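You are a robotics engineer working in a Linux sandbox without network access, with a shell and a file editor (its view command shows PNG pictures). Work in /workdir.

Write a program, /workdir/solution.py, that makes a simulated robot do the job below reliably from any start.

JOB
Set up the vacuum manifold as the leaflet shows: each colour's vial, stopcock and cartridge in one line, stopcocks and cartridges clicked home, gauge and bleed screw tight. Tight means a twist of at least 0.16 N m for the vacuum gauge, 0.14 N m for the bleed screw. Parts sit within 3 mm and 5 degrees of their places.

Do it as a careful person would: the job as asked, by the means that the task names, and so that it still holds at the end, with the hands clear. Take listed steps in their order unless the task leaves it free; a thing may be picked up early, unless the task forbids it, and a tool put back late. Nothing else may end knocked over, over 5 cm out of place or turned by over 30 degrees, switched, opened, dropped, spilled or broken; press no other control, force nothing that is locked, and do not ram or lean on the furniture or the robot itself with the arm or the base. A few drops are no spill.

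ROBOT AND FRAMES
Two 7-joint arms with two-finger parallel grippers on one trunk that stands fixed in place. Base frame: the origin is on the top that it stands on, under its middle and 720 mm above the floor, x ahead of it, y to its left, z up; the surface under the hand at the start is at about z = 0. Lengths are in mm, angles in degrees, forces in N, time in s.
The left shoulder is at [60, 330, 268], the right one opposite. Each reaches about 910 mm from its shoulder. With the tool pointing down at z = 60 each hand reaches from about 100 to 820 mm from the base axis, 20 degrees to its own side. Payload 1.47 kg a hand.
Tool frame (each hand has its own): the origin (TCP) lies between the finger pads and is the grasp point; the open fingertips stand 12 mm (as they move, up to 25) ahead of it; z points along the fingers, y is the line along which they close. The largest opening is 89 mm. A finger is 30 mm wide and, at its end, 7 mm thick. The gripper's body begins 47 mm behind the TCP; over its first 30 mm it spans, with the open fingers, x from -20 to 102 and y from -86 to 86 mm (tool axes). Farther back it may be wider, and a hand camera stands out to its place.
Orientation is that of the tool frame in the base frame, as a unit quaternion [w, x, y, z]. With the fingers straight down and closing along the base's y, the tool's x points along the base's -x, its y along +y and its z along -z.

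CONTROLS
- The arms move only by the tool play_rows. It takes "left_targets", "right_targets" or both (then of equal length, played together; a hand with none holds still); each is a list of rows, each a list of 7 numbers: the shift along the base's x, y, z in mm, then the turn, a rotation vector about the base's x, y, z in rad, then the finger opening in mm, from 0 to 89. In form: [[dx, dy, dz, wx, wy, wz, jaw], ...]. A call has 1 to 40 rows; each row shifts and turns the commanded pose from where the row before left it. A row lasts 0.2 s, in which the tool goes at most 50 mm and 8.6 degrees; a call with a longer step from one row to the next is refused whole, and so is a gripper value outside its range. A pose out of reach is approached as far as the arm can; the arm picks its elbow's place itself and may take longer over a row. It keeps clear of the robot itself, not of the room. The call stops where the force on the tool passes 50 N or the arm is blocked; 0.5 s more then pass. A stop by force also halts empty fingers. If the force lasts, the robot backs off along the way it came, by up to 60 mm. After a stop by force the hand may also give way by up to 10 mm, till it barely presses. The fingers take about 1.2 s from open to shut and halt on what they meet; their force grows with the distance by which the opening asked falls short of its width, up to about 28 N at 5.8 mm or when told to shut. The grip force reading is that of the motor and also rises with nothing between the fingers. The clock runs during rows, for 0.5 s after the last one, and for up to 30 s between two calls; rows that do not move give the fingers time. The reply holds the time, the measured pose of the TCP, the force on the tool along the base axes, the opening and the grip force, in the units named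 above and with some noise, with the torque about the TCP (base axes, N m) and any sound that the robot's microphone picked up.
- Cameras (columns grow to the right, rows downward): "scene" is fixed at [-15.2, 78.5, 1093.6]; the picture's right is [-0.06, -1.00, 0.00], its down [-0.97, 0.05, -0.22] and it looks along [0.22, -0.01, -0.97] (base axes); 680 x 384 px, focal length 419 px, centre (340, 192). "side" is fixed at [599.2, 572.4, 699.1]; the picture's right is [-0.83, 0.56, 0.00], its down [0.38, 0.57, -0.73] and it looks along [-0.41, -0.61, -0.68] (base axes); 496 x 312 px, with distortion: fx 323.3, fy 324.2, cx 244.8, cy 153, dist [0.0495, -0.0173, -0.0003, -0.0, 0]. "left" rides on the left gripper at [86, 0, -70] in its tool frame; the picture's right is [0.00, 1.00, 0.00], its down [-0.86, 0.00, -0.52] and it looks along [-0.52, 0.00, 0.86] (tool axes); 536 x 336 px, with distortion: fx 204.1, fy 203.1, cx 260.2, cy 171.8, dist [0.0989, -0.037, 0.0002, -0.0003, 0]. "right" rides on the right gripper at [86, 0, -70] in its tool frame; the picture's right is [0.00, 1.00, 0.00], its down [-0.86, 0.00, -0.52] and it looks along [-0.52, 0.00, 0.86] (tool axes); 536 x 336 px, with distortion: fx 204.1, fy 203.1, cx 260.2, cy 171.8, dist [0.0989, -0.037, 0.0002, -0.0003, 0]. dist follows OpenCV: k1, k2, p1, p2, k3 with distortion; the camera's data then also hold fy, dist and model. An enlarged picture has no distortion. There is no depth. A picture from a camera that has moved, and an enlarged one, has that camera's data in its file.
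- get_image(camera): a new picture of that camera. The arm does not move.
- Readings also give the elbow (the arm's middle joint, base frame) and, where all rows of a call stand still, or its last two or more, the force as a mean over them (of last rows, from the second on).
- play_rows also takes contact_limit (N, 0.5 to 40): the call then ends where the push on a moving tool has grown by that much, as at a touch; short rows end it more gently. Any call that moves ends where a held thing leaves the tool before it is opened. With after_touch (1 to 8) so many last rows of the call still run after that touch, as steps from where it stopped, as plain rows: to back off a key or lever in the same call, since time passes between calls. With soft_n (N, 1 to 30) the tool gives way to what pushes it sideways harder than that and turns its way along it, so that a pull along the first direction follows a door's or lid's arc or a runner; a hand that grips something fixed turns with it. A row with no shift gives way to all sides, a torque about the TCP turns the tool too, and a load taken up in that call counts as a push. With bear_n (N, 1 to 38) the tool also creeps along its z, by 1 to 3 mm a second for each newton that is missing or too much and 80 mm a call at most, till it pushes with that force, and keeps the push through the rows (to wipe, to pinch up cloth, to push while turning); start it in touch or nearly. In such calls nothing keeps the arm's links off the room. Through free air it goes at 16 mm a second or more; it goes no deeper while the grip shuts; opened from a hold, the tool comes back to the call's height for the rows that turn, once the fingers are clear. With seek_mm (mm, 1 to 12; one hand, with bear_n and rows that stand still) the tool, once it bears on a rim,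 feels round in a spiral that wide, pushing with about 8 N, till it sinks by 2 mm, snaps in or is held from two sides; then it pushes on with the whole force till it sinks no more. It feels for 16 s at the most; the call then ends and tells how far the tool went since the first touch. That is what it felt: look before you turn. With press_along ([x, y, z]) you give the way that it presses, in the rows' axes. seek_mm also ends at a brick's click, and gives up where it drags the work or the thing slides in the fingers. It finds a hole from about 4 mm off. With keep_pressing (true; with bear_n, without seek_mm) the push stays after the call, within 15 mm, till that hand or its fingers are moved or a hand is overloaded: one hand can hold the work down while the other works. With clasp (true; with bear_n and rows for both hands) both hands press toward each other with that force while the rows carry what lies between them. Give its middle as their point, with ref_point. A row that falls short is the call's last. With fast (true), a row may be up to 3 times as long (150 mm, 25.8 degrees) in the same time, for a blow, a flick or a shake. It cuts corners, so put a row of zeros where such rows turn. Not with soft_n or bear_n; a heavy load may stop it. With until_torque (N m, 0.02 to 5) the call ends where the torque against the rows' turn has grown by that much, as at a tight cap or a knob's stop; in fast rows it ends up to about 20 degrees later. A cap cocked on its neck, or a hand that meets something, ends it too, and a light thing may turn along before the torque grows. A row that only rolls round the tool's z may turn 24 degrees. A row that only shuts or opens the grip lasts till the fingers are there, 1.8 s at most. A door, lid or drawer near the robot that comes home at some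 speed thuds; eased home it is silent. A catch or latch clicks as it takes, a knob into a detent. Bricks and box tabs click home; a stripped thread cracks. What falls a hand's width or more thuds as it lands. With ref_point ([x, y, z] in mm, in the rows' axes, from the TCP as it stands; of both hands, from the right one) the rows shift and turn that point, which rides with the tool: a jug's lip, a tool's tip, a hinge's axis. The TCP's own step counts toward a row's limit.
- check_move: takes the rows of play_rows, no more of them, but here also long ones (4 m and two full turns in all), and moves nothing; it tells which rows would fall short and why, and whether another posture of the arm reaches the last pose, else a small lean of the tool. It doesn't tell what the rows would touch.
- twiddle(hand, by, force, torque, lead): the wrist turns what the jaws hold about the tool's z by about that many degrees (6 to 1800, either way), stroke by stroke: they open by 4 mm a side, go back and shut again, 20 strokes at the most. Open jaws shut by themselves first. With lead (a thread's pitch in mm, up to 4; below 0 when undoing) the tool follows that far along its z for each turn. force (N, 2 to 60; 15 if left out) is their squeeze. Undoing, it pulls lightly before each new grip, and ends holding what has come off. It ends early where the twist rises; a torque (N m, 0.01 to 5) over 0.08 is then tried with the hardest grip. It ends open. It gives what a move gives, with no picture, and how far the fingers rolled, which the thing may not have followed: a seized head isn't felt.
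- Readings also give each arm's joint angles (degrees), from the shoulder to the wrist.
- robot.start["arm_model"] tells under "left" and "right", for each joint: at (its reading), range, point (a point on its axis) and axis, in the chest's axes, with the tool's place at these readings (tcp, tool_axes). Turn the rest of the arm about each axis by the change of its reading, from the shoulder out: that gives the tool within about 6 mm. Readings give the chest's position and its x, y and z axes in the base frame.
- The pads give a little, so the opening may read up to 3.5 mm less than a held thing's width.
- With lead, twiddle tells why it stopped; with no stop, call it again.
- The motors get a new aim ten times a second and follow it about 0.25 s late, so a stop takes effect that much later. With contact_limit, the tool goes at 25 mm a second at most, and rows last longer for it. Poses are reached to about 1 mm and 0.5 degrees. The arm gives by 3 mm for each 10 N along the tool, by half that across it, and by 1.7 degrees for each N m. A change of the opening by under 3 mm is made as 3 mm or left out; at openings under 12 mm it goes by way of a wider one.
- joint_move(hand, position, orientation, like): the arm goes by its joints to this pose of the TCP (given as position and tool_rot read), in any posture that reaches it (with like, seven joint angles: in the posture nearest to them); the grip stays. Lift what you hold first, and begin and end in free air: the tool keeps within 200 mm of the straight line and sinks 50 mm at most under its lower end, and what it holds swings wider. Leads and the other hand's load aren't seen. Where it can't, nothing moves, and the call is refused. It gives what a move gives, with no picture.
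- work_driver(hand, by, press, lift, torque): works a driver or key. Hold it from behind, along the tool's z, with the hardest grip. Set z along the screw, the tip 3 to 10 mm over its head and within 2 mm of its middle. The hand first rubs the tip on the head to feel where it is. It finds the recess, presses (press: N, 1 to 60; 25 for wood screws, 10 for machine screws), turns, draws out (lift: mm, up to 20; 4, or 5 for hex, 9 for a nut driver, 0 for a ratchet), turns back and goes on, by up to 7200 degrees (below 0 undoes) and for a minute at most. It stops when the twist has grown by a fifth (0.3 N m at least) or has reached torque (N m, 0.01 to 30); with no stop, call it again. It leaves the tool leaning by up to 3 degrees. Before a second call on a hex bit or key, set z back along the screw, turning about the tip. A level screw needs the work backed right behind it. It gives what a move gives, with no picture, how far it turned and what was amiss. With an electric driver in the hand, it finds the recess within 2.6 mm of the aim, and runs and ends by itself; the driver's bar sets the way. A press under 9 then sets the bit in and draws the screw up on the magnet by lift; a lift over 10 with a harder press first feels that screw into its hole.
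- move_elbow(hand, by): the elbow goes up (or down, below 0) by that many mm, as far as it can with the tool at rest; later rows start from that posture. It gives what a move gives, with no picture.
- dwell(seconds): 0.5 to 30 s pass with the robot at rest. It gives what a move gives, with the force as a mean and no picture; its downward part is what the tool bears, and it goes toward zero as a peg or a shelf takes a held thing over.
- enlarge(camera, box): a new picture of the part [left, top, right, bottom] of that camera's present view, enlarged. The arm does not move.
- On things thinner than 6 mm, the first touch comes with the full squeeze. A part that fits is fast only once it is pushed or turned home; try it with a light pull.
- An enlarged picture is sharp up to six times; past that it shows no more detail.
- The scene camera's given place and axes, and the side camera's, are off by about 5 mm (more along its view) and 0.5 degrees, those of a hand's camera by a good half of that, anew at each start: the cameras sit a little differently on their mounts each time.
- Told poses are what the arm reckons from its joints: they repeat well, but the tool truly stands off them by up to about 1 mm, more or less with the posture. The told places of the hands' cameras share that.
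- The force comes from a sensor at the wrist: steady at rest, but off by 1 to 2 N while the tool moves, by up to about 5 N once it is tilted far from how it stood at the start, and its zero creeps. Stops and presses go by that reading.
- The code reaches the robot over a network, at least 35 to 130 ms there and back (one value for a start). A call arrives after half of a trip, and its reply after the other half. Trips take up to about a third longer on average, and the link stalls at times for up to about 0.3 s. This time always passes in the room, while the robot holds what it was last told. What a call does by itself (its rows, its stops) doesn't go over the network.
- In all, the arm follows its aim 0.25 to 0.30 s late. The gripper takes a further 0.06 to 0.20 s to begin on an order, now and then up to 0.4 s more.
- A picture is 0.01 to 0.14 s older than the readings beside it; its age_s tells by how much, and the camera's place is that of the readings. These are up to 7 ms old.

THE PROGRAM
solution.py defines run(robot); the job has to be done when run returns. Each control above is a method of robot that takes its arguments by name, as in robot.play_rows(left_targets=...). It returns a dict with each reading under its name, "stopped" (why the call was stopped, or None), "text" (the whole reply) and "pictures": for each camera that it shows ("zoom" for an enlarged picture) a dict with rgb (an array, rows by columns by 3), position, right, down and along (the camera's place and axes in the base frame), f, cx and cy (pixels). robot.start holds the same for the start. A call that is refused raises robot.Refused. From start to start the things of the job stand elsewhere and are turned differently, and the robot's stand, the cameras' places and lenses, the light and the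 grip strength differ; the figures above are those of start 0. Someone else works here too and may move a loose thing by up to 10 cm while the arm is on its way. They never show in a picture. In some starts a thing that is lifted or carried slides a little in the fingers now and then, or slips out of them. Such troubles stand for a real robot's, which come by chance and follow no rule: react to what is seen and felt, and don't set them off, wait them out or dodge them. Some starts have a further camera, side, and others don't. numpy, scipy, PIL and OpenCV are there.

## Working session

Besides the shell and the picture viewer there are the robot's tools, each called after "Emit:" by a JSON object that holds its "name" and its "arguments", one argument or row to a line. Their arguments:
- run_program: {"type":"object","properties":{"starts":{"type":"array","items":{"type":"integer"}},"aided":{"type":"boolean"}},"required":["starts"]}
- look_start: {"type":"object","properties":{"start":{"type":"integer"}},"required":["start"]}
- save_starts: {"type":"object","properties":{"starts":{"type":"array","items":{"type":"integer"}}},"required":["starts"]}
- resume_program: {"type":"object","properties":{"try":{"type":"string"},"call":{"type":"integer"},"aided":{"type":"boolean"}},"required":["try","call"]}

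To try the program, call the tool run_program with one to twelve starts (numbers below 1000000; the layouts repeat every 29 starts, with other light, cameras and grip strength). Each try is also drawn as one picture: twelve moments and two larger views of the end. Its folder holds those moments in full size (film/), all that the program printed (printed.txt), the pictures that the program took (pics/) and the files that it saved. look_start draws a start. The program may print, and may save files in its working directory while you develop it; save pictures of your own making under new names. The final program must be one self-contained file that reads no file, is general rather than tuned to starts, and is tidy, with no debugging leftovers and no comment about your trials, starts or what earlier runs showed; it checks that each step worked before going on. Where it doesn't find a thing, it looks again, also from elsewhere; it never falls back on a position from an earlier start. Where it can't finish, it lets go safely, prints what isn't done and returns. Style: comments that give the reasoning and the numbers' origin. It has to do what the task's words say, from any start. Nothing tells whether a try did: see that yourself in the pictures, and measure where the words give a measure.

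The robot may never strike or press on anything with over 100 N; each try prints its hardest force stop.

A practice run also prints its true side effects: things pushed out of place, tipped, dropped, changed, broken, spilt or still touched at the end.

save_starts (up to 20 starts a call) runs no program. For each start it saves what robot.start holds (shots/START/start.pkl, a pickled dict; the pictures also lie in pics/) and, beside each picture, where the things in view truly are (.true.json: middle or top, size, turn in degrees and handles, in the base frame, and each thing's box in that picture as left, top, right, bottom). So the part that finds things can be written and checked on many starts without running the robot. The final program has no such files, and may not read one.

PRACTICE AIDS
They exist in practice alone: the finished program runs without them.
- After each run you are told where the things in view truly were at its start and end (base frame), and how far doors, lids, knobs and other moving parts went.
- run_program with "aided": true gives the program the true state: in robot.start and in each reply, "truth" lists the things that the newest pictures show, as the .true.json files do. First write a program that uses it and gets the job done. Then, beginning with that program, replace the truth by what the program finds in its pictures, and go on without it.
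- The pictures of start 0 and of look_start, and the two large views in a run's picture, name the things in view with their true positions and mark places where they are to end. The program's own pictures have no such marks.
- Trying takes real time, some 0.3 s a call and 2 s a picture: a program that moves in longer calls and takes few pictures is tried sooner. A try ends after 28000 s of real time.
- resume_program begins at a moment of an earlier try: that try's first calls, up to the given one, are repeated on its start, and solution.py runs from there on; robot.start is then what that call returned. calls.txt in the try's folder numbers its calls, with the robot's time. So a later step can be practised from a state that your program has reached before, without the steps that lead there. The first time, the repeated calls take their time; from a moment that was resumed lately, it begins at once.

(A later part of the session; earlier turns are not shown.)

Emit:
{"name": "run_program", "arguments": {
  "starts": [128,143,142,144,140,117,118,120,122,136,137,116],
  "aided": true
}}

```text
start 128: the program ran to its end; ended at 119 s after 68 calls; force stops 0; side effects: sp vial green is still touched; picture: runs/026_start128/film.png
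truly, at the start (base frame, mm): manifold lid middle [263.0, 131.0, 19.0], turned 3.0 degrees; red collection vial middle [355.0, 280.0, 42.0], turned -55.0 degrees; yellow collection vial middle [279.0, 228.0, 42.0], turned -55.0 degrees; green collection vial middle [393.0, 306.0, 42.0], turned -55.0 degrees; blue collection vial middle [317.0, 254.0, 42.0], turned -55.0 degrees; vacuum gauge middle [270.0, -527.0, 19.0], turned 167.0 degrees; bleed screw middle [375.0, -88.0, 15.0], turned -137.0 degrees; red stopcock middle [135.0, -169.0, 5.0], turned -165.0 degrees; yellow stopcock middle [348.0, -190.0, 6.0], turned -24.0 degrees; green stopcock middle [344.0, -522.0, 6.0], turned 54.0 degrees; blue stopcock middle [92.0, -411.0, 5.0], turned -57.0 degrees; red cartridge middle [392.0, -39.0, 9.0], turned 171.0 degrees; yellow cartridge middle [186.0, -23.0, 9.0], turned -101.0 degrees; green cartridge middle [185.0, -195.0, 9.0], turned -113.0 degrees; blue cartridge middle [426.0, -306.0, 9.0], turned 96.0 degrees; leaflet middle [559.0, -90.0, 133.0], turned -90.0 degrees
truly, at the end (base frame, mm): manifold lid middle [263.0, 131.0, 19.0], turned 3.0 degrees; red collection vial middle [355.0, 280.0, 42.0], turned -55.0 degrees; yellow collection vial middle [279.0, 228.0, 42.0], turned -55.0 degrees; green collection vial middle [274.0, -111.0, 150.0], turned 3.0 degrees; blue collection vial middle [317.0, 254.0, 42.0], turned -55.0 degrees; vacuum gauge middle [270.0, -527.0, 19.0], turned 167.0 degrees; bleed screw middle [375.0, -88.0, 15.0], turned -137.0 degrees; red stopcock middle [135.0, -169.0, 5.0], turned -165.0 degrees; yellow stopcock middle [348.0, -190.0, 6.0], turned -24.0 degrees; green stopcock middle [344.0, -522.0, 6.0], turned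 54.0 degrees; blue stopcock middle [92.0, -411.0, 5.0], turned -57.0 degrees; red cartridge middle [392.0, -39.0, 9.0], turned 171.0 degrees; yellow cartridge middle [186.0, -23.0, 9.0], turned -101.0 degrees; green cartridge middle [185.0, -195.0, 9.0], turned -113.0 degrees; blue cartridge middle [426.0, -306.0, 9.0], turned 96.0 degrees; manifold tank middle [280.0, -90.0, 46.0], turned -90.0 degrees
170)], least=0.35, screens=screens) else None
                         ~~~~~~~~~~^^^^^^^^^^^^^^^^^^^^^^^^^^^^^^^^^^^^^^^^^^^^^^^^^^^^^^^^^^^^^^^^^^^
  File "solution.py", line 2294, in g
    pickle.dump(dict(cls=cls.__name__, name=name, self=dev_pack(self) if isinstance(self, Arm) else None, args=dev_pack(a), kw={q: dev_pack(v) for q, v in k.items()}, world=dev_world()), SNAPS[1]); SNAPS[1].flush()
    ~~~~~~~~~~~^^^^^^^^^^^^^^^^^^^^^^^^^^^^^^^^^^^^^^^^^^^^^^^^^^^^^^^^^^^^^^^^^^^^^^^^^^^^^^^^^^^^^^^^^^^^^^^^^^^^^^^^^^^^^^^^^^^^^^^^^^^^^^^^^^^^^^^^^^^^^^^^^^^^^^^^^^^^^^^^^^^^^^^^^^^^^^^^^^^^^
_pickle.PicklingError: Can't pickle <class '<run_path>.Thing'>: import of module '<run_path>' failed

start 143: the program ran to its end; ended at 115 s after 66 calls; force stops 0; side effects: sp vial green is still touched; picture: runs/026_start143/film.png
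truly, at the start (base frame, mm): manifold lid middle [147.0, 163.0, 19.0], turned 147.0 degrees; red collection vial middle [436.0, 371.0, 42.0], turned -98.0 degrees; yellow collection vial middle [345.0, 384.0, 42.0], turned -98.0 degrees; green collection vial middle [481.0, 364.0, 42.0], turned -98.0 degrees; blue collection vial middle [390.0, 378.0, 42.0], turned -98.0 degrees; vacuum gauge middle [104.0, -40.0, 19.0], turned -164.0 degrees; bleed screw middle [238.0, -55.0, 15.0], turned -120.0 degrees; red stopcock middle [383.0, -300.0, 5.0], turned -37.0 degrees; yellow stopcock middle [395.0, -47.0, 5.0], turned -60.0 degrees; green stopcock middle [206.0, 33.0, 5.0], turned -34.0 degrees; blue stopcock middle [483.0, -152.0, 6.0], turned 149.0 degrees; red cartridge middle [492.0, -227.0, 9.0], turned -21.0 degrees; yellow cartridge middle [336.0, -388.0, 9.0], turned -78.0 degrees; green cartridge middle [173.0, 2.0, 9.0], turned -80.0 degrees; blue cartridge middle [436.0, -24.0, 9.0], turned 157.0 degrees; vial holder middle [413.0, 374.0, 13.0], turned -98.0 degrees
truly, at the end (base frame, mm): manifold lid middle [147.0, 163.0, 19.0], turned 147.0 degrees; red collection vial middle [436.0, 371.0, 42.0], turned -98.0 degrees; yellow collection vial middle [345.0, 384.0, 42.0], turned -98.0 degrees; green collection vial middle [324.0, 39.0, 149.0], turned 163.0 degrees; blue collection vial middle [390.0, 378.0, 42.0], turned -98.0 degrees; vacuum gauge middle [104.0, -40.0, 19.0], turned -164.0 degrees; bleed screw middle [238.0, -55.0, 15.0], turned -120.0 degrees; red stopcock middle [383.0, -300.0, 5.0], turned -37.0 degrees; yellow stopcock middle [395.0, -47.0, 5.0], turned -60.0 degrees; green stopcock middle [206.0, 33.0, 5.0], turned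 -34.0 degrees; blue stopcock middle [483.0, -152.0, 6.0], turned 149.0 degrees; red cartridge middle [492.0, -227.0, 9.0], turned -21.0 degrees; yellow cartridge middle [336.0, -388.0, 9.0], turned -78.0 degrees; green cartridge middle [173.0, 2.0, 9.0], turned -80.0 degrees; blue cartridge middle [436.0, -24.0, 9.0], turned 157.0 degrees; manifold tank middle [330.0, 60.0, 46.0], turned -90.0 degrees
170)], least=0.35, screens=screens) else None
                         ~~~~~~~~~~^^^^^^^^^^^^^^^^^^^^^^^^^^^^^^^^^^^^^^^^^^^^^^^^^^^^^^^^^^^^^^^^^^^
  File "solution.py", line 2294, in g
    pickle.dump(dict(cls=cls.__name__, name=name, self=dev_pack(self) if isinstance(self, Arm) else None, args=dev_pack(a), kw={q: dev_pack(v) for q, v in k.items()}, world=dev_world()), SNAPS[1]); SNAPS[1].flush()
    ~~~~~~~~~~~^^^^^^^^^^^^^^^^^^^^^^^^^^^^^^^^^^^^^^^^^^^^^^^^^^^^^^^^^^^^^^^^^^^^^^^^^^^^^^^^^^^^^^^^^^^^^^^^^^^^^^^^^^^^^^^^^^^^^^^^^^^^^^^^^^^^^^^^^^^^^^^^^^^^^^^^^^^^^^^^^^^^^^^^^^^^^^^^^^^^^
_pickle.PicklingError: Can't pickle <class '<run_path>.Thing'>: import of module '<run_path>' failed

start 142: the program ran to its end; ended at 116 s after 67 calls; force stops 0; side effects: sp vial green is still touched; picture: runs/026_start142/film.png
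truly, at the start (base frame, mm): manifold lid middle [265.0, 399.0, 19.0], turned -3.0 degrees; red collection vial middle [342.0, 571.0, 42.0], turned -95.0 degrees; yellow collection vial middle [250.0, 579.0, 42.0], turned -95.0 degrees; green collection vial middle [387.0, 567.0, 42.0], turned -95.0 degrees; blue collection vial middle [296.0, 575.0, 42.0], turned -95.0 degrees; vacuum gauge middle [273.0, -163.0, 20.0], turned -178.0 degrees; bleed screw middle [197.0, 226.0, 15.0], turned 109.0 degrees; red stopcock middle [215.0, -58.0, 7.0], turned 12.0 degrees; yellow stopcock middle [219.0, 146.0, 5.0], turned -26.0 degrees; green stopcock middle [442.0, 89.0, 6.0], turned 140.0 degrees; blue stopcock middle [447.0, 163.0, 6.0], turned 138.0 degrees; red cartridge middle [151.0, 12.0, 9.0], turned -144.0 degrees; yellow cartridge middle [153.0, -166.0, 9.0], turned 113.0 degrees; green cartridge middle [552.0, -140.0, 9.0], turned 80.0 degrees; blue cartridge middle [424.0, -75.0, 9.0], turned -12.0 degrees; fittings holder middle [320.0, -45.0, 8.0], turned -90.0 degrees
truly, at the end (base frame, mm): manifold lid middle [265.0, 399.0, 19.0], turned -3.0 degrees; red collection vial middle [342.0, 572.0, 42.0], turned -95.0 degrees; yellow collection vial middle [250.0, 579.0, 42.0], turned -95.0 degrees; green collection vial middle [325.0, 190.0, 149.0], turned -63.0 degrees; blue collection vial middle [296.0, 576.0, 42.0], turned -95.0 degrees; vacuum gauge middle [273.0, -163.0, 20.0], turned -178.0 degrees; bleed screw middle [197.0, 226.0, 15.0], turned 109.0 degrees; red stopcock middle [215.0, -58.0, 7.0], turned 12.0 degrees; yellow stopcock middle [219.0, 146.0, 5.0], turned -26.0 degrees; green stopcock middle [442.0, 89.0, 6.0], turned 140.0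 degrees; blue stopcock middle [447.0, 163.0, 6.0], turned 138.0 degrees; red cartridge middle [151.0, 12.0, 9.0], turned -144.0 degrees; yellow cartridge middle [153.0, -166.0, 9.0], turned 113.0 degrees; green cartridge middle [552.0, -140.0, 9.0], turned 80.0 degrees; blue cartridge middle [424.0, -75.0, 9.0], turned -12.0 degrees; manifold tank middle [330.0, 210.0, 46.0], turned -90.0 degrees
170)], least=0.35, screens=screens) else None
                         ~~~~~~~~~~^^^^^^^^^^^^^^^^^^^^^^^^^^^^^^^^^^^^^^^^^^^^^^^^^^^^^^^^^^^^^^^^^^^
  File "solution.py", line 2294, in g
    pickle.dump(dict(cls=cls.__name__, name=name, self=dev_pack(self) if isinstance(self, Arm) else None, args=dev_pack(a), kw={q: dev_pack(v) for q, v in k.items()}, world=dev_world()), SNAPS[1]); SNAPS[1].flush()
    ~~~~~~~~~~~^^^^^^^^^^^^^^^^^^^^^^^^^^^^^^^^^^^^^^^^^^^^^^^^^^^^^^^^^^^^^^^^^^^^^^^^^^^^^^^^^^^^^^^^^^^^^^^^^^^^^^^^^^^^^^^^^^^^^^^^^^^^^^^^^^^^^^^^^^^^^^^^^^^^^^^^^^^^^^^^^^^^^^^^^^^^^^^^^^^^^
_pickle.PicklingError: Can't pickle <class '<run_path>.Thing'>: import of module '<run_path>' failed

start 144: the program ran to its end; ended at 120 s after 69 calls; force stops 0; side effects: sp vial green is still touched; picture: runs/026_start144/film.png
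truly, at the start (base frame, mm): manifold lid middle [327.0, 330.0, 19.0], turned 3.0 degrees; red collection vial middle [265.0, 457.0, 42.0], turned -84.0 degrees; yellow collection vial middle [173.0, 448.0, 42.0], turned -84.0 degrees; green collection vial middle [311.0, 461.0, 42.0], turned -84.0 degrees; blue collection vial middle [219.0, 452.0, 42.0], turned -84.0 degrees; vacuum gauge middle [167.0, -219.0, 19.0], turned -81.0 degrees; bleed screw middle [527.0, -119.0, 15.0], turned 15.0 degrees; red stopcock middle [259.0, -284.0, 6.0], turned 169.0 degrees; yellow stopcock middle [436.0, -205.0, 6.0], turned -77.0 degrees; green stopcock middle [389.0, -93.0, 23.0], turned 0.0 degrees; blue stopcock middle [425.0, -70.0, 5.0], turned 8.0 degrees; red cartridge middle [380.0, -299.0, 9.0], turned -168.0 degrees; yellow cartridge middle [421.0, 30.0, 9.0], turned -136.0 degrees; green cartridge middle [215.0, 52.0, 9.0], turned 142.0 degrees; blue cartridge middle [121.0, -18.0, 9.0], turned -67.0 degrees; leaflet middle [579.0, 147.0, 133.0], turned -88.0 degrees
truly, at the end (base frame, mm): manifold lid middle [327.0, 330.0, 19.0], turned 3.0 degrees; red collection vial middle [265.0, 457.0, 42.0], turned -84.0 degrees; yellow collection vial middle [173.0, 448.0, 42.0], turned -84.0 degrees; green collection vial middle [324.0, 89.0, 149.0], turned 95.0 degrees; blue collection vial middle [219.0, 452.0, 42.0], turned -84.0 degrees; vacuum gauge middle [167.0, -219.0, 19.0], turned -81.0 degrees; bleed screw middle [527.0, -119.0, 15.0], turned 15.0 degrees; red stopcock middle [259.0, -284.0, 6.0], turned 169.0 degrees; yellow stopcock middle [436.0, -205.0, 6.0], turned -77.0 degrees; green stopcock middle [389.0, -93.0, 23.0], turned 0.0 degrees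; blue stopcock middle [425.0, -70.0, 5.0], turned 8.0 degrees; red cartridge middle [380.0, -299.0, 9.0], turned -168.0 degrees; yellow cartridge middle [421.0, 30.0, 9.0], turned -136.0 degrees; green cartridge middle [215.0, 52.0, 9.0], turned 142.0 degrees; blue cartridge middle [121.0, -18.0, 9.0], turned -67.0 degrees; manifold tank middle [330.0, 110.0, 46.0], turned -90.0 degrees
170)], least=0.35, screens=screens) else None
                         ~~~~~~~~~~^^^^^^^^^^^^^^^^^^^^^^^^^^^^^^^^^^^^^^^^^^^^^^^^^^^^^^^^^^^^^^^^^^^
  File "solution.py", line 2294, in g
    pickle.dump(dict(cls=cls.__name__, name=name, self=dev_pack(self) if isinstance(self, Arm) else None, args=dev_pack(a), kw={q: dev_pack(v) for q, v in k.items()}, world=dev_world()), SNAPS[1]); SNAPS[1].flush()
    ~~~~~~~~~~~^^^^^^^^^^^^^^^^^^^^^^^^^^^^^^^^^^^^^^^^^^^^^^^^^^^^^^^^^^^^^^^^^^^^^^^^^^^^^^^^^^^^^^^^^^^^^^^^^^^^^^^^^^^^^^^^^^^^^^^^^^^^^^^^^^^^^^^^^^^^^^^^^^^^^^^^^^^^^^^^^^^^^^^^^^^^^^^^^^^^^
_pickle.PicklingError: Can't pickle <class '<run_path>.Thing'>: import of module '<run_path>' failed

start 140: the program ran to its end; ended at 236 s after 135 calls; force stops 0; side effects: sp vial blue is still touched; picture: runs/026_start140/film.png
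truly, at the start (base frame, mm): manifold lid middle [256.0, 520.0, 19.0], turned -179.0 degrees; red collection vial middle [270.0, 376.0, 42.0], turned -107.0 degrees; yellow collection vial middle [182.0, 402.0, 42.0], turned -107.0 degrees; green collection vial middle [314.0, 362.0, 42.0], turned -107.0 degrees; blue collection vial middle [226.0, 389.0, 42.0], turned -107.0 degrees; vacuum gauge middle [163.0, 137.0, 19.0], turned -122.0 degrees; bleed screw middle [167.0, -106.0, 15.0], turned -80.0 degrees; red stopcock middle [469.0, -202.0, 5.0], turned -161.0 degrees; yellow stopcock middle [451.0, 32.0, 6.0], turned 83.0 degrees; green stopcock middle [431.0, -114.0, 6.0], turned 25.0 degrees; blue stopcock middle [205.0, -213.0, 6.0], turned -130.0 degrees; red cartridge middle [427.0, 161.0, 9.0], turned -128.0 degrees; yellow cartridge middle [546.0, -137.0, 9.0], turned 109.0 degrees; green cartridge middle [242.0, 44.0, 9.0], turned -144.0 degrees; blue cartridge middle [321.0, -346.0, 9.0], turned -66.0 degrees; leaflet middle [592.0, 159.0, 133.0], turned -93.0 degrees
truly, at the end (base frame, mm): manifold lid middle [256.0, 520.0, 19.0], turned -179.0 degrees; red collection vial middle [270.0, 376.0, 42.0], turned -107.0 degrees; yellow collection vial middle [160.0, -31.0, 37.0], turned 6.0 degrees; green collection vial middle [314.0, 362.0, 42.0], turned -107.0 degrees; blue collection vial middle [323.0, 48.0, 149.0], turned 119.0 degrees; vacuum gauge middle [163.0, 137.0, 19.0], turned -122.0 degrees; bleed screw middle [167.0, -106.0, 15.0], turned -80.0 degrees; red stopcock middle [469.0, -202.0, 5.0], turned -161.0 degrees; yellow stopcock middle [451.0, 32.0, 6.0], turned 83.0 degrees; green stopcock middle [431.0, -114.0, 6.0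], turned 25.0 degrees; blue stopcock middle [205.0, -213.0, 6.0], turned -130.0 degrees; red cartridge middle [427.0, 161.0, 9.0], turned -128.0 degrees; yellow cartridge middle [546.0, -137.0, 9.0], turned 109.0 degrees; green cartridge middle [242.0, 44.0, 9.0], turned -144.0 degrees; blue cartridge middle [321.0, -346.0, 9.0], turned -66.0 degrees; manifold tank middle [330.0, 110.0, 46.0], turned -90.0 degrees
the left arm has no clear way
the left arm has no clear way
the left arm has no clear way
the left arm has no clear way
the left arm has no clear way
the left arm has no clear way
170)], least=0.35, screens=screens) else None
                         ~~~~~~~~~~^^^^^^^^^^^^^^^^^^^^^^^^^^^^^^^^^^^^^^^^^^^^^^^^^^^^^^^^^^^^^^^^^^^
  File "solution.py", line 2294, in g
    pickle.dump(dict(cls=cls.__name__, name=name, self=dev_pack(self) if isinstance(self, Arm) else None, args=dev_pack(a), kw={q: dev_pack(v) for q, v in k.items()}, world=dev_world()), SNAPS[1]); SNAPS[1].flush()
    ~~~~~~~~~~~^^^^^^^^^^^^^^^^^^^^^^^^^^^^^^^^^^^^^^^^^^^^^^^^^^^^^^^^^^^^^^^^^^^^^^^^^^^^^^^^^^^^^^^^^^^^^^^^^^^^^^^^^^^^^^^^^^^^^^^^^^^^^^^^^^^^^^^^^^^^^^^^^^^^^^^^^^^^^^^^^^^^^^^^^^^^^^^^^^^^^
_pickle.PicklingError: Can't pickle <class '<run_path>.Thing'>: import of module '<run_path>' failed

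start 117: the program ran to its end; ended at 118 s after 87 calls; force stops 0; side effects: sp vial green is still touched; picture: runs/026_start117/film.png
truly, at the start (base frame, mm): manifold lid middle [273.0, 419.0, 19.0], turned 9.0 degrees; red collection vial middle [306.0, 530.0, 42.0], turned -87.0 degrees; yellow collection vial middle [214.0, 526.0, 42.0], turned -87.0 degrees; green collection vial middle [352.0, 533.0, 42.0], turned -87.0 degrees; blue collection vial middle [260.0, 528.0, 42.0], turned -87.0 degrees; vacuum gauge middle [89.0, 65.0, 19.0], turned 83.0 degrees; bleed screw middle [408.0, 157.0, 15.0], turned -58.0 degrees; red stopcock middle [171.0, 93.0, 5.0], turned -61.0 degrees; yellow stopcock middle [453.0, 54.0, 6.0], turned -36.0 degrees; green stopcock middle [71.0, -82.0, 6.0], turned -83.0 degrees; blue stopcock middle [479.0, 177.0, 6.0], turned 163.0 degrees; red cartridge middle [216.0, 238.0, 9.0], turned 82.0 degrees; yellow cartridge middle [424.0, -142.0, 9.0], turned -70.0 degrees; green cartridge middle [471.0, -56.0, 9.0], turned -109.0 degrees; blue cartridge middle [349.0, -212.0, 9.0], turned -32.0 degrees; vial holder middle [283.0, 529.0, 13.0], turned -87.0 degrees
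truly, at the end (base frame, mm): manifold lid middle [273.0, 419.0, 19.0], turned 9.0 degrees; red collection vial middle [306.0, 530.0, 42.0], turned -87.0 degrees; yellow collection vial middle [214.0, 526.0, 42.0], turned -87.0 degrees; green collection vial middle [325.0, 189.0, 149.0], turned -4.0 degrees; blue collection vial middle [260.0, 528.0, 42.0], turned -87.0 degrees; vacuum gauge middle [89.0, 65.0, 19.0], turned 83.0 degrees; bleed screw middle [408.0, 157.0, 15.0], turned -58.0 degrees; red stopcock middle [171.0, 93.0, 5.0], turned -61.0 degrees; yellow stopcock middle [453.0, 54.0, 6.0], turned -36.0 degrees; green stopcock middle [71.0, -82.0, 6.0], turned -83.0 degrees; blue stopcock middle [479.0, 177.0, 6.0], turned 163.0 degrees; red cartridge middle [216.0, 238.0, 9.0], turned 82.0 degrees; yellow cartridge middle [424.0, -142.0, 9.0], turned -70.0 degrees; green cartridge middle [471.0, -56.0, 9.0], turned -109.0 degrees; blue cartridge middle [349.0, -212.0, 9.0], turned -32.0 degrees; manifold tank middle [330.0, 210.0, 46.0], turned -90.0 degrees
170)], least=0.35, screens=screens) else None
                         ~~~~~~~~~~^^^^^^^^^^^^^^^^^^^^^^^^^^^^^^^^^^^^^^^^^^^^^^^^^^^^^^^^^^^^^^^^^^^
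  File "solution.py", line 2294, in g
    pickle.dump(dict(cls=cls.__name__, name=name, self=dev_pack(self) if isinstance(self, Arm) else None, args=dev_pack(a), kw={q: dev_pack(v) for q, v in k.items()}, world=dev_world()), SNAPS[1]); SNAPS[1].flush()
    ~~~~~~~~~~~^^^^^^^^^^^^^^^^^^^^^^^^^^^^^^^^^^^^^^^^^^^^^^^^^^^^^^^^^^^^^^^^^^^^^^^^^^^^^^^^^^^^^^^^^^^^^^^^^^^^^^^^^^^^^^^^^^^^^^^^^^^^^^^^^^^^^^^^^^^^^^^^^^^^^^^^^^^^^^^^^^^^^^^^^^^^^^^^^^^^^
_pickle.PicklingError: Can't pickle <class '<run_path>.Thing'>: import of module '<run_path>' failed

start 118: the program ran to its end; ended at 114 s after 68 calls; force stops 0; side effects: sp vial red is still touched; picture: runs/026_start118/film.png
truly, at the start (base frame, mm): manifold lid middle [272.0, 415.0, 19.0], turned 11.0 degrees; red collection vial middle [273.0, 575.0, 42.0], turned -69.0 degrees; yellow collection vial middle [187.0, 541.0, 42.0], turned -69.0 degrees; green collection vial middle [316.0, 592.0, 42.0], turned -69.0 degrees; blue collection vial middle [230.0, 558.0, 42.0], turned -69.0 degrees; vacuum gauge middle [448.0, 34.0, 19.0], turned -115.0 degrees; bleed screw middle [458.0, 180.0, 15.0], turned 87.0 degrees; red stopcock middle [338.0, -223.0, 6.0], turned 80.0 degrees; yellow stopcock middle [138.0, 6.0, 6.0], turned -75.0 degrees; green stopcock middle [574.0, -30.0, 6.0], turned 165.0 degrees; blue stopcock middle [387.0, 290.0, 5.0], turned 31.0 degrees; red cartridge middle [142.0, 123.0, 9.0], turned 43.0 degrees; yellow cartridge middle [473.0, -174.0, 9.0], turned 168.0 degrees; green cartridge middle [212.0, 192.0, 9.0], turned 13.0 degrees; blue cartridge middle [171.0, 59.0, 9.0], turned -3.0 degrees; manifold tank middle [330.0, 210.0, 46.0], turned -90.0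 degrees
truly, at the end (base frame, mm): manifold lid middle [272.0, 415.0, 19.0], turned 11.0 degrees; red collection vial middle [324.0, 274.0, 149.0], turned 130.0 degrees; yellow collection vial middle [187.0, 541.0, 42.0], turned -69.0 degrees; green collection vial middle [315.0, 592.0, 42.0], turned -69.0 degrees; blue collection vial middle [230.0, 558.0, 42.0], turned -69.0 degrees; vacuum gauge middle [448.0, 34.0, 19.0], turned -115.0 degrees; bleed screw middle [458.0, 180.0, 15.0], turned 87.0 degrees; red stopcock middle [338.0, -223.0, 6.0], turned 80.0 degrees; yellow stopcock middle [138.0, 6.0, 6.0], turned -75.0 degrees; green stopcock middle [574.0, -30.0, 6.0], turned 165.0 degrees; blue stopcock middle [387.0, 290.0, 5.0], turned 31.0 degrees; red cartridge middle [142.0, 123.0, 9.0], turned 43.0 degrees; yellow cartridge middle [473.0, -174.0, 9.0], turned 168.0 degrees; green cartridge middle [212.0, 192.0, 9.0], turned 13.0 degrees; blue cartridge middle [171.0, 59.0, 9.0], turned -3.0 degrees; manifold tank middle [330.0, 210.0, 46.0], turned -90.0 degrees
170)], least=0.35, screens=screens) else None
                         ~~~~~~~~~~^^^^^^^^^^^^^^^^^^^^^^^^^^^^^^^^^^^^^^^^^^^^^^^^^^^^^^^^^^^^^^^^^^^
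  File "solution.py", line 2294, in g
    pickle.dump(dict(cls=cls.__name__, name=name, self=dev_pack(self) if isinstance(self, Arm) else None, args=dev_pack(a), kw={q: dev_pack(v) for q, v in k.items()}, world=dev_world()), SNAPS[1]); SNAPS[1].flush()
    ~~~~~~~~~~~^^^^^^^^^^^^^^^^^^^^^^^^^^^^^^^^^^^^^^^^^^^^^^^^^^^^^^^^^^^^^^^^^^^^^^^^^^^^^^^^^^^^^^^^^^^^^^^^^^^^^^^^^^^^^^^^^^^^^^^^^^^^^^^^^^^^^^^^^^^^^^^^^^^^^^^^^^^^^^^^^^^^^^^^^^^^^^^^^^^^^
_pickle.PicklingError: Can't pickle <class '<run_path>.Thing'>: import of module '<run_path>' failed

start 120: the program ran to its end; ended at 116 s after 66 calls; force stops 0; side effects: sp vial green is still touched; picture: runs/026_start120/film.png
truly, at the start (base frame, mm): manifold lid middle [291.0, 222.0, 19.0], turned 7.0 degrees; red collection vial middle [397.0, 376.0, 42.0], turned -76.0 degrees; yellow collection vial middle [308.0, 353.0, 42.0], turned -76.0 degrees; green collection vial middle [442.0, 387.0, 42.0], turned -76.0 degrees; blue collection vial middle [352.0, 364.0, 42.0], turned -76.0 degrees; vacuum gauge middle [328.0, -390.0, 19.0], turned -179.0 degrees; bleed screw middle [471.0, -120.0, 15.0], turned -152.0 degrees; red stopcock middle [109.0, -225.0, 6.0], turned 161.0 degrees; yellow stopcock middle [510.0, -305.0, 5.0], turned 93.0 degrees; green stopcock middle [440.0, 132.0, 6.0], turned -35.0 degrees; blue stopcock middle [68.0, -79.0, 6.0], turned -12.0 degrees; red cartridge middle [444.0, 15.0, 9.0], turned 68.0 degrees; yellow cartridge middle [442.0, -91.0, 9.0], turned -76.0 degrees; green cartridge middle [141.0, -187.0, 9.0], turned -77.0 degrees; blue cartridge middle [402.0, -147.0, 9.0], turned 79.0 degrees; vial holder middle [375.0, 370.0, 13.0], turned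 -76.0 degrees
truly, at the end (base frame, mm): manifold lid middle [291.0, 222.0, 19.0], turned 7.0 degrees; red collection vial middle [397.0, 376.0, 42.0], turned -76.0 degrees; yellow collection vial middle [308.0, 353.0, 42.0], turned -76.0 degrees; green collection vial middle [324.0, -11.0, 150.0], turned -168.0 degrees; blue collection vial middle [352.0, 364.0, 42.0], turned -76.0 degrees; vacuum gauge middle [328.0, -390.0, 19.0], turned -179.0 degrees; bleed screw middle [471.0, -120.0, 15.0], turned -152.0 degrees; red stopcock middle [109.0, -225.0, 6.0], turned 161.0 degrees; yellow stopcock middle [510.0, -305.0, 5.0], turned 93.0 degrees; green stopcock middle [440.0, 132.0, 6.0], turned -35.0 degrees; blue stopcock middle [68.0, -79.0, 6.0], turned -12.0 degrees; red cartridge middle [444.0, 15.0, 9.0], turned 68.0 degrees; yellow cartridge middle [442.0, -91.0, 9.0], turned -76.0 degrees; green cartridge middle [141.0, -187.0, 9.0], turned -77.0 degrees; blue cartridge middle [402.0, -147.0, 9.0], turned 79.0 degrees; manifold tank middle [330.0, 10.0, 46.0], turned -90.0 degrees
170)], least=0.35, screens=screens) else None
                         ~~~~~~~~~~^^^^^^^^^^^^^^^^^^^^^^^^^^^^^^^^^^^^^^^^^^^^^^^^^^^^^^^^^^^^^^^^^^^
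  File "solution.py", line 2294, in g
    pickle.dump(dict(cls=cls.__name__, name=name, self=dev_pack(self) if isinstance(self, Arm) else None, args=dev_pack(a), kw={q: dev_pack(v) for q, v in k.items()}, world=dev_world()), SNAPS[1]); SNAPS[1].flush()
    ~~~~~~~~~~~^^^^^^^^^^^^^^^^^^^^^^^^^^^^^^^^^^^^^^^^^^^^^^^^^^^^^^^^^^^^^^^^^^^^^^^^^^^^^^^^^^^^^^^^^^^^^^^^^^^^^^^^^^^^^^^^^^^^^^^^^^^^^^^^^^^^^^^^^^^^^^^^^^^^^^^^^^^^^^^^^^^^^^^^^^^^^^^^^^^^^
_pickle.PicklingError: Can't pickle <class '<run_path>.Thing'>: import of module '<run_path>' failed

start 122: the program ran to its end; ended at 129 s after 69 calls; force stops 0; side effects: sp vial yellow is still touched; picture: runs/026_start122/film.png
truly, at the start (base frame, mm): manifold lid middle [171.0, 72.0, 19.0], turned -72.0 degrees; red collection vial middle [349.0, 310.0, 42.0], turned -86.0 degrees; yellow collection vial middle [257.0, 304.0, 42.0], turned -86.0 degrees; green collection vial middle [395.0, 313.0, 42.0], turned -86.0 degrees; blue collection vial middle [303.0, 307.0, 42.0], turned -86.0 degrees; vacuum gauge middle [117.0, -113.0, 19.0], turned 126.0 degrees; bleed screw middle [499.0, -332.0, 15.0], turned 68.0 degrees; red stopcock middle [183.0, -171.0, 6.0], turned -66.0 degrees; yellow stopcock middle [291.0, -439.0, 6.0], turned -48.0 degrees; green stopcock middle [489.0, -222.0, 5.0], turned -47.0 degrees; blue stopcock middle [167.0, -258.0, 6.0], turned 81.0 degrees; red cartridge middle [425.0, -1.0, 9.0], turned 170.0 degrees; yellow cartridge middle [239.0, -94.0, 9.0], turned -175.0 degrees; green cartridge middle [438.0, -95.0, 9.0], turned 60.0 degrees; blue cartridge middle [234.0, -140.0, 9.0], turned -19.0 degrees; manifold tank middle [330.0, -40.0, 46.0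], turned -90.0 degrees
truly, at the end (base frame, mm): manifold lid middle [171.0, 72.0, 19.0], turned -72.0 degrees; red collection vial middle [349.0, 310.0, 42.0], turned -86.0 degrees; yellow collection vial middle [325.0, -19.0, 149.0], turned 89.0 degrees; green collection vial middle [395.0, 313.0, 42.0], turned -86.0 degrees; blue collection vial middle [303.0, 307.0, 42.0], turned -86.0 degrees; vacuum gauge middle [117.0, -113.0, 19.0], turned 126.0 degrees; bleed screw middle [499.0, -332.0, 15.0], turned 68.0 degrees; red stopcock middle [183.0, -171.0, 6.0], turned -66.0 degrees; green stopcock middle [489.0, -222.0, 5.0], turned -47.0 degrees; blue stopcock middle [167.0, -258.0, 6.0], turned 81.0 degrees; red cartridge middle [425.0, -1.0, 9.0], turned 170.0 degrees; yellow cartridge middle [239.0, -94.0, 9.0], turned -175.0 degrees; green cartridge middle [438.0, -95.0, 9.0], turned 60.0 degrees; blue cartridge middle [234.0, -140.0, 9.0], turned -19.0 degrees; manifold tank middle [330.0, -40.0, 46.0], turned -90.0 degrees; leaflet middle [592.0, 13.0, 133.0], turned -93.0 degrees
170)], least=0.35, screens=screens) else None
                         ~~~~~~~~~~^^^^^^^^^^^^^^^^^^^^^^^^^^^^^^^^^^^^^^^^^^^^^^^^^^^^^^^^^^^^^^^^^^^
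  File "solution.py", line 2294, in g
    pickle.dump(dict(cls=cls.__name__, name=name, self=dev_pack(self) if isinstance(self, Arm) else None, args=dev_pack(a), kw={q: dev_pack(v) for q, v in k.items()}, world=dev_world()), SNAPS[1]); SNAPS[1].flush()
    ~~~~~~~~~~~^^^^^^^^^^^^^^^^^^^^^^^^^^^^^^^^^^^^^^^^^^^^^^^^^^^^^^^^^^^^^^^^^^^^^^^^^^^^^^^^^^^^^^^^^^^^^^^^^^^^^^^^^^^^^^^^^^^^^^^^^^^^^^^^^^^^^^^^^^^^^^^^^^^^^^^^^^^^^^^^^^^^^^^^^^^^^^^^^^^^^
_pickle.PicklingError: Can't pickle <class '<run_path>.Thing'>: import of module '<run_path>' failed

start 136: the program ran to its end; ended at 119 s after 66 calls; force stops 0; side effects: sp vial green is still touched; picture: runs/026_start136/film.png
truly, at the start (base frame, mm): manifold lid middle [260.0, 202.0, 19.0], turned -175.0 degrees; red collection vial middle [392.0, 346.0, 42.0], turned -109.0 degrees; yellow collection vial middle [305.0, 375.0, 42.0], turned -109.0 degrees; green collection vial middle [435.0, 331.0, 42.0], turned -109.0 degrees; blue collection vial middle [348.0, 361.0, 42.0], turned -109.0 degrees; vacuum gauge middle [445.0, -112.0, 19.0], turned 114.0 degrees; bleed screw middle [134.0, -244.0, 15.0], turned 175.0 degrees; red stopcock middle [132.0, -153.0, 5.0], turned -48.0 degrees; yellow stopcock middle [464.0, 200.0, 6.0], turned -150.0 degrees; green stopcock middle [116.0, 26.0, 5.0], turned -58.0 degrees; blue stopcock middle [234.0, -425.0, 5.0], turned 43.0 degrees; red cartridge middle [502.0, -300.0, 9.0], turned -95.0 degrees; yellow cartridge middle [249.0, -339.0, 9.0], turned 178.0 degrees; green cartridge middle [430.0, -315.0, 9.0], turned -28.0 degrees; blue cartridge middle [236.0, -5.0, 9.0], turned 106.0 degrees; fittings holder middle [320.0, -245.0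, 8.0], turned -90.0 degrees
truly, at the end (base frame, mm): manifold lid middle [260.0, 202.0, 19.0], turned -175.0 degrees; red collection vial middle [392.0, 346.0, 42.0], turned -108.0 degrees; yellow collection vial middle [305.0, 375.0, 42.0], turned -109.0 degrees; green collection vial middle [324.0, -12.0, 149.0], turned -136.0 degrees; blue collection vial middle [348.0, 361.0, 42.0], turned -109.0 degrees; vacuum gauge middle [445.0, -112.0, 19.0], turned 114.0 degrees; bleed screw middle [134.0, -244.0, 15.0], turned 175.0 degrees; red stopcock middle [132.0, -153.0, 5.0], turned -48.0 degrees; yellow stopcock middle [464.0, 200.0, 6.0], turned -150.0 degrees; green stopcock middle [116.0, 26.0, 5.0], turned -58.0 degrees; blue stopcock middle [234.0, -425.0, 5.0], turned 43.0 degrees; red cartridge middle [502.0, -300.0, 9.0], turned -95.0 degrees; yellow cartridge middle [249.0, -339.0, 9.0], turned 178.0 degrees; green cartridge middle [430.0, -315.0, 9.0], turned -28.0 degrees; blue cartridge middle [236.0, -5.0, 9.0], turned 106.0 degrees; manifold tank middle [330.0, 10.0, 46.0], turned -90.0 degrees
170)], least=0.35, screens=screens) else None
                         ~~~~~~~~~~^^^^^^^^^^^^^^^^^^^^^^^^^^^^^^^^^^^^^^^^^^^^^^^^^^^^^^^^^^^^^^^^^^^
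  File "solution.py", line 2294, in g
    pickle.dump(dict(cls=cls.__name__, name=name, self=dev_pack(self) if isinstance(self, Arm) else None, args=dev_pack(a), kw={q: dev_pack(v) for q, v in k.items()}, world=dev_world()), SNAPS[1]); SNAPS[1].flush()
    ~~~~~~~~~~~^^^^^^^^^^^^^^^^^^^^^^^^^^^^^^^^^^^^^^^^^^^^^^^^^^^^^^^^^^^^^^^^^^^^^^^^^^^^^^^^^^^^^^^^^^^^^^^^^^^^^^^^^^^^^^^^^^^^^^^^^^^^^^^^^^^^^^^^^^^^^^^^^^^^^^^^^^^^^^^^^^^^^^^^^^^^^^^^^^^^^
_pickle.PicklingError: Can't pickle <class '<run_path>.Thing'>: import of module '<run_path>' failed

start 137: the program ran to its end; ended at 115 s after 66 calls; force stops 0; side effects: sp vial green is still touched; picture: runs/026_start137/film.png
truly, at the start (base frame, mm): manifold lid middle [297.0, 118.0, 19.0], turned -6.0 degrees; red collection vial middle [332.0, 253.0, 42.0], turned -78.0 degrees; yellow collection vial middle [242.0, 234.0, 42.0], turned -78.0 degrees; green collection vial middle [377.0, 263.0, 42.0], turned -78.0 degrees; blue collection vial middle [287.0, 244.0, 42.0], turned -78.0 degrees; vacuum gauge middle [327.0, -480.0, 19.0], turned -47.0 degrees; bleed screw middle [402.0, -246.0, 15.0], turned -137.0 degrees; red stopcock middle [431.0, -138.0, 5.0], turned 165.0 degrees; yellow stopcock middle [240.0, -182.0, 6.0], turned 68.0 degrees; green stopcock middle [158.0, -303.0, 6.0], turned 12.0 degrees; blue stopcock middle [448.0, -123.0, 6.0], turned 58.0 degrees; red cartridge middle [87.0, -186.0, 9.0], turned 7.0 degrees; yellow cartridge middle [198.0, -95.0, 9.0], turned -80.0 degrees; green cartridge middle [439.0, -34.0, 9.0], turned -9.0 degrees; blue cartridge middle [465.0, -192.0, 9.0], turned 104.0 degrees; manifold tank middle [330.0, -90.0, 46.0],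 turned -90.0 degrees
truly, at the end (base frame, mm): manifold lid middle [297.0, 118.0, 19.0], turned -6.0 degrees; red collection vial middle [332.0, 253.0, 42.0], turned -78.0 degrees; yellow collection vial middle [242.0, 234.0, 42.0], turned -78.0 degrees; green collection vial middle [325.0, -111.0, 149.0], turned 122.0 degrees; blue collection vial middle [287.0, 244.0, 42.0], turned -78.0 degrees; vacuum gauge middle [327.0, -480.0, 19.0], turned -47.0 degrees; bleed screw middle [402.0, -246.0, 15.0], turned -137.0 degrees; red stopcock middle [431.0, -138.0, 5.0], turned 165.0 degrees; yellow stopcock middle [240.0, -182.0, 6.0], turned 68.0 degrees; green stopcock middle [158.0, -303.0, 6.0], turned 12.0 degrees; blue stopcock middle [448.0, -123.0, 6.0], turned 58.0 degrees; red cartridge middle [87.0, -186.0, 9.0], turned 7.0 degrees; yellow cartridge middle [198.0, -95.0, 9.0], turned -80.0 degrees; green cartridge middle [439.0, -34.0, 9.0], turned -9.0 degrees; blue cartridge middle [465.0, -192.0, 9.0], turned 104.0 degrees; manifold tank middle [330.0, -90.0, 46.0], turned -90.0 degrees
170)], least=0.35, screens=screens) else None
                         ~~~~~~~~~~^^^^^^^^^^^^^^^^^^^^^^^^^^^^^^^^^^^^^^^^^^^^^^^^^^^^^^^^^^^^^^^^^^^
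  File "solution.py", line 2294, in g
    pickle.dump(dict(cls=cls.__name__, name=name, self=dev_pack(self) if isinstance(self, Arm) else None, args=dev_pack(a), kw={q: dev_pack(v) for q, v in k.items()}, world=dev_world()), SNAPS[1]); SNAPS[1].flush()
    ~~~~~~~~~~~^^^^^^^^^^^^^^^^^^^^^^^^^^^^^^^^^^^^^^^^^^^^^^^^^^^^^^^^^^^^^^^^^^^^^^^^^^^^^^^^^^^^^^^^^^^^^^^^^^^^^^^^^^^^^^^^^^^^^^^^^^^^^^^^^^^^^^^^^^^^^^^^^^^^^^^^^^^^^^^^^^^^^^^^^^^^^^^^^^^^^
_pickle.PicklingError: Can't pickle <class '<run_path>.Thing'>: import of module '<run_path>' failed

start 116: the program ran to its end; ended at 112 s after 65 calls; force stops 0; side effects: sp vial yellow is still touched; picture: runs/026_start116/film.png
truly, at the start (base frame, mm): manifold lid middle [131.0, 59.0, 19.0], turned 93.0 degrees; red collection vial middle [347.0, 313.0, 42.0], turned -76.0 degrees; yellow collection vial middle [258.0, 290.0, 42.0], turned -76.0 degrees; green collection vial middle [392.0, 324.0, 42.0], turned -76.0 degrees; blue collection vial middle [303.0, 301.0, 42.0], turned -76.0 degrees; vacuum gauge middle [345.0, -359.0, 19.0], turned -73.0 degrees; bleed screw middle [39.0, -175.0, 15.0], turned -120.0 degrees; red stopcock middle [437.0, 77.0, 6.0], turned -179.0 degrees; yellow stopcock middle [366.0, -88.0, 5.0], turned -163.0 degrees; green stopcock middle [391.0, -331.0, 6.0], turned 29.0 degrees; blue stopcock middle [45.0, -93.0, 6.0], turned 142.0 degrees; red cartridge middle [392.0, 191.0, 9.0], turned 47.0 degrees; yellow cartridge middle [383.0, 8.0, 9.0], turned -164.0 degrees; green cartridge middle [415.0, -79.0, 9.0], turned -135.0 degrees; blue cartridge middle [106.0, -154.0, 9.0], turned 15.0 degrees; fittings holder middle [270.0, -195.0, 8.0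], turned -90.0 degrees
truly, at the end (base frame, mm): manifold lid middle [131.0, 59.0, 19.0], turned 93.0 degrees; red collection vial middle [347.0, 313.0, 42.0], turned -76.0 degrees; yellow collection vial middle [274.0, 81.0, 149.0], turned 65.0 degrees; green collection vial middle [392.0, 324.0, 42.0], turned -76.0 degrees; blue collection vial middle [303.0, 301.0, 42.0], turned -76.0 degrees; vacuum gauge middle [345.0, -359.0, 19.0], turned -73.0 degrees; bleed screw middle [39.0, -175.0, 15.0], turned -120.0 degrees; red stopcock middle [437.0, 77.0, 6.0], turned -179.0 degrees; yellow stopcock middle [366.0, -88.0, 5.0], turned -163.0 degrees; green stopcock middle [391.0, -331.0, 6.0], turned 29.0 degrees; blue stopcock middle [45.0, -93.0, 6.0], turned 142.0 degrees; red cartridge middle [392.0, 191.0, 9.0], turned 47.0 degrees; yellow cartridge middle [383.0, 8.0, 9.0], turned -164.0 degrees; green cartridge middle [415.0, -79.0, 9.0], turned -135.0 degrees; blue cartridge middle [106.0, -154.0, 9.0], turned 15.0 degrees; manifold tank middle [280.0, 60.0, 46.0], turned -90.0 degrees
170)], least=0.35, screens=screens) else None
                         ~~~~~~~~~~^^^^^^^^^^^^^^^^^^^^^^^^^^^^^^^^^^^^^^^^^^^^^^^^^^^^^^^^^^^^^^^^^^^
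  File "solution.py", line 2294, in g
    pickle.dump(dict(cls=cls.__name__, name=name, self=dev_pack(self) if isinstance(self, Arm) else None, args=dev_pack(a), kw={q: dev_pack(v) for q, v in k.items()}, world=dev_world()), SNAPS[1]); SNAPS[1].flush()
    ~~~~~~~~~~~^^^^^^^^^^^^^^^^^^^^^^^^^^^^^^^^^^^^^^^^^^^^^^^^^^^^^^^^^^^^^^^^^^^^^^^^^^^^^^^^^^^^^^^^^^^^^^^^^^^^^^^^^^^^^^^^^^^^^^^^^^^^^^^^^^^^^^^^^^^^^^^^^^^^^^^^^^^^^^^^^^^^^^^^^^^^^^^^^^^^^
_pickle.PicklingError: Can't pickle <class '<run_path>.Thing'>: import of module '<run_path>' failed
```

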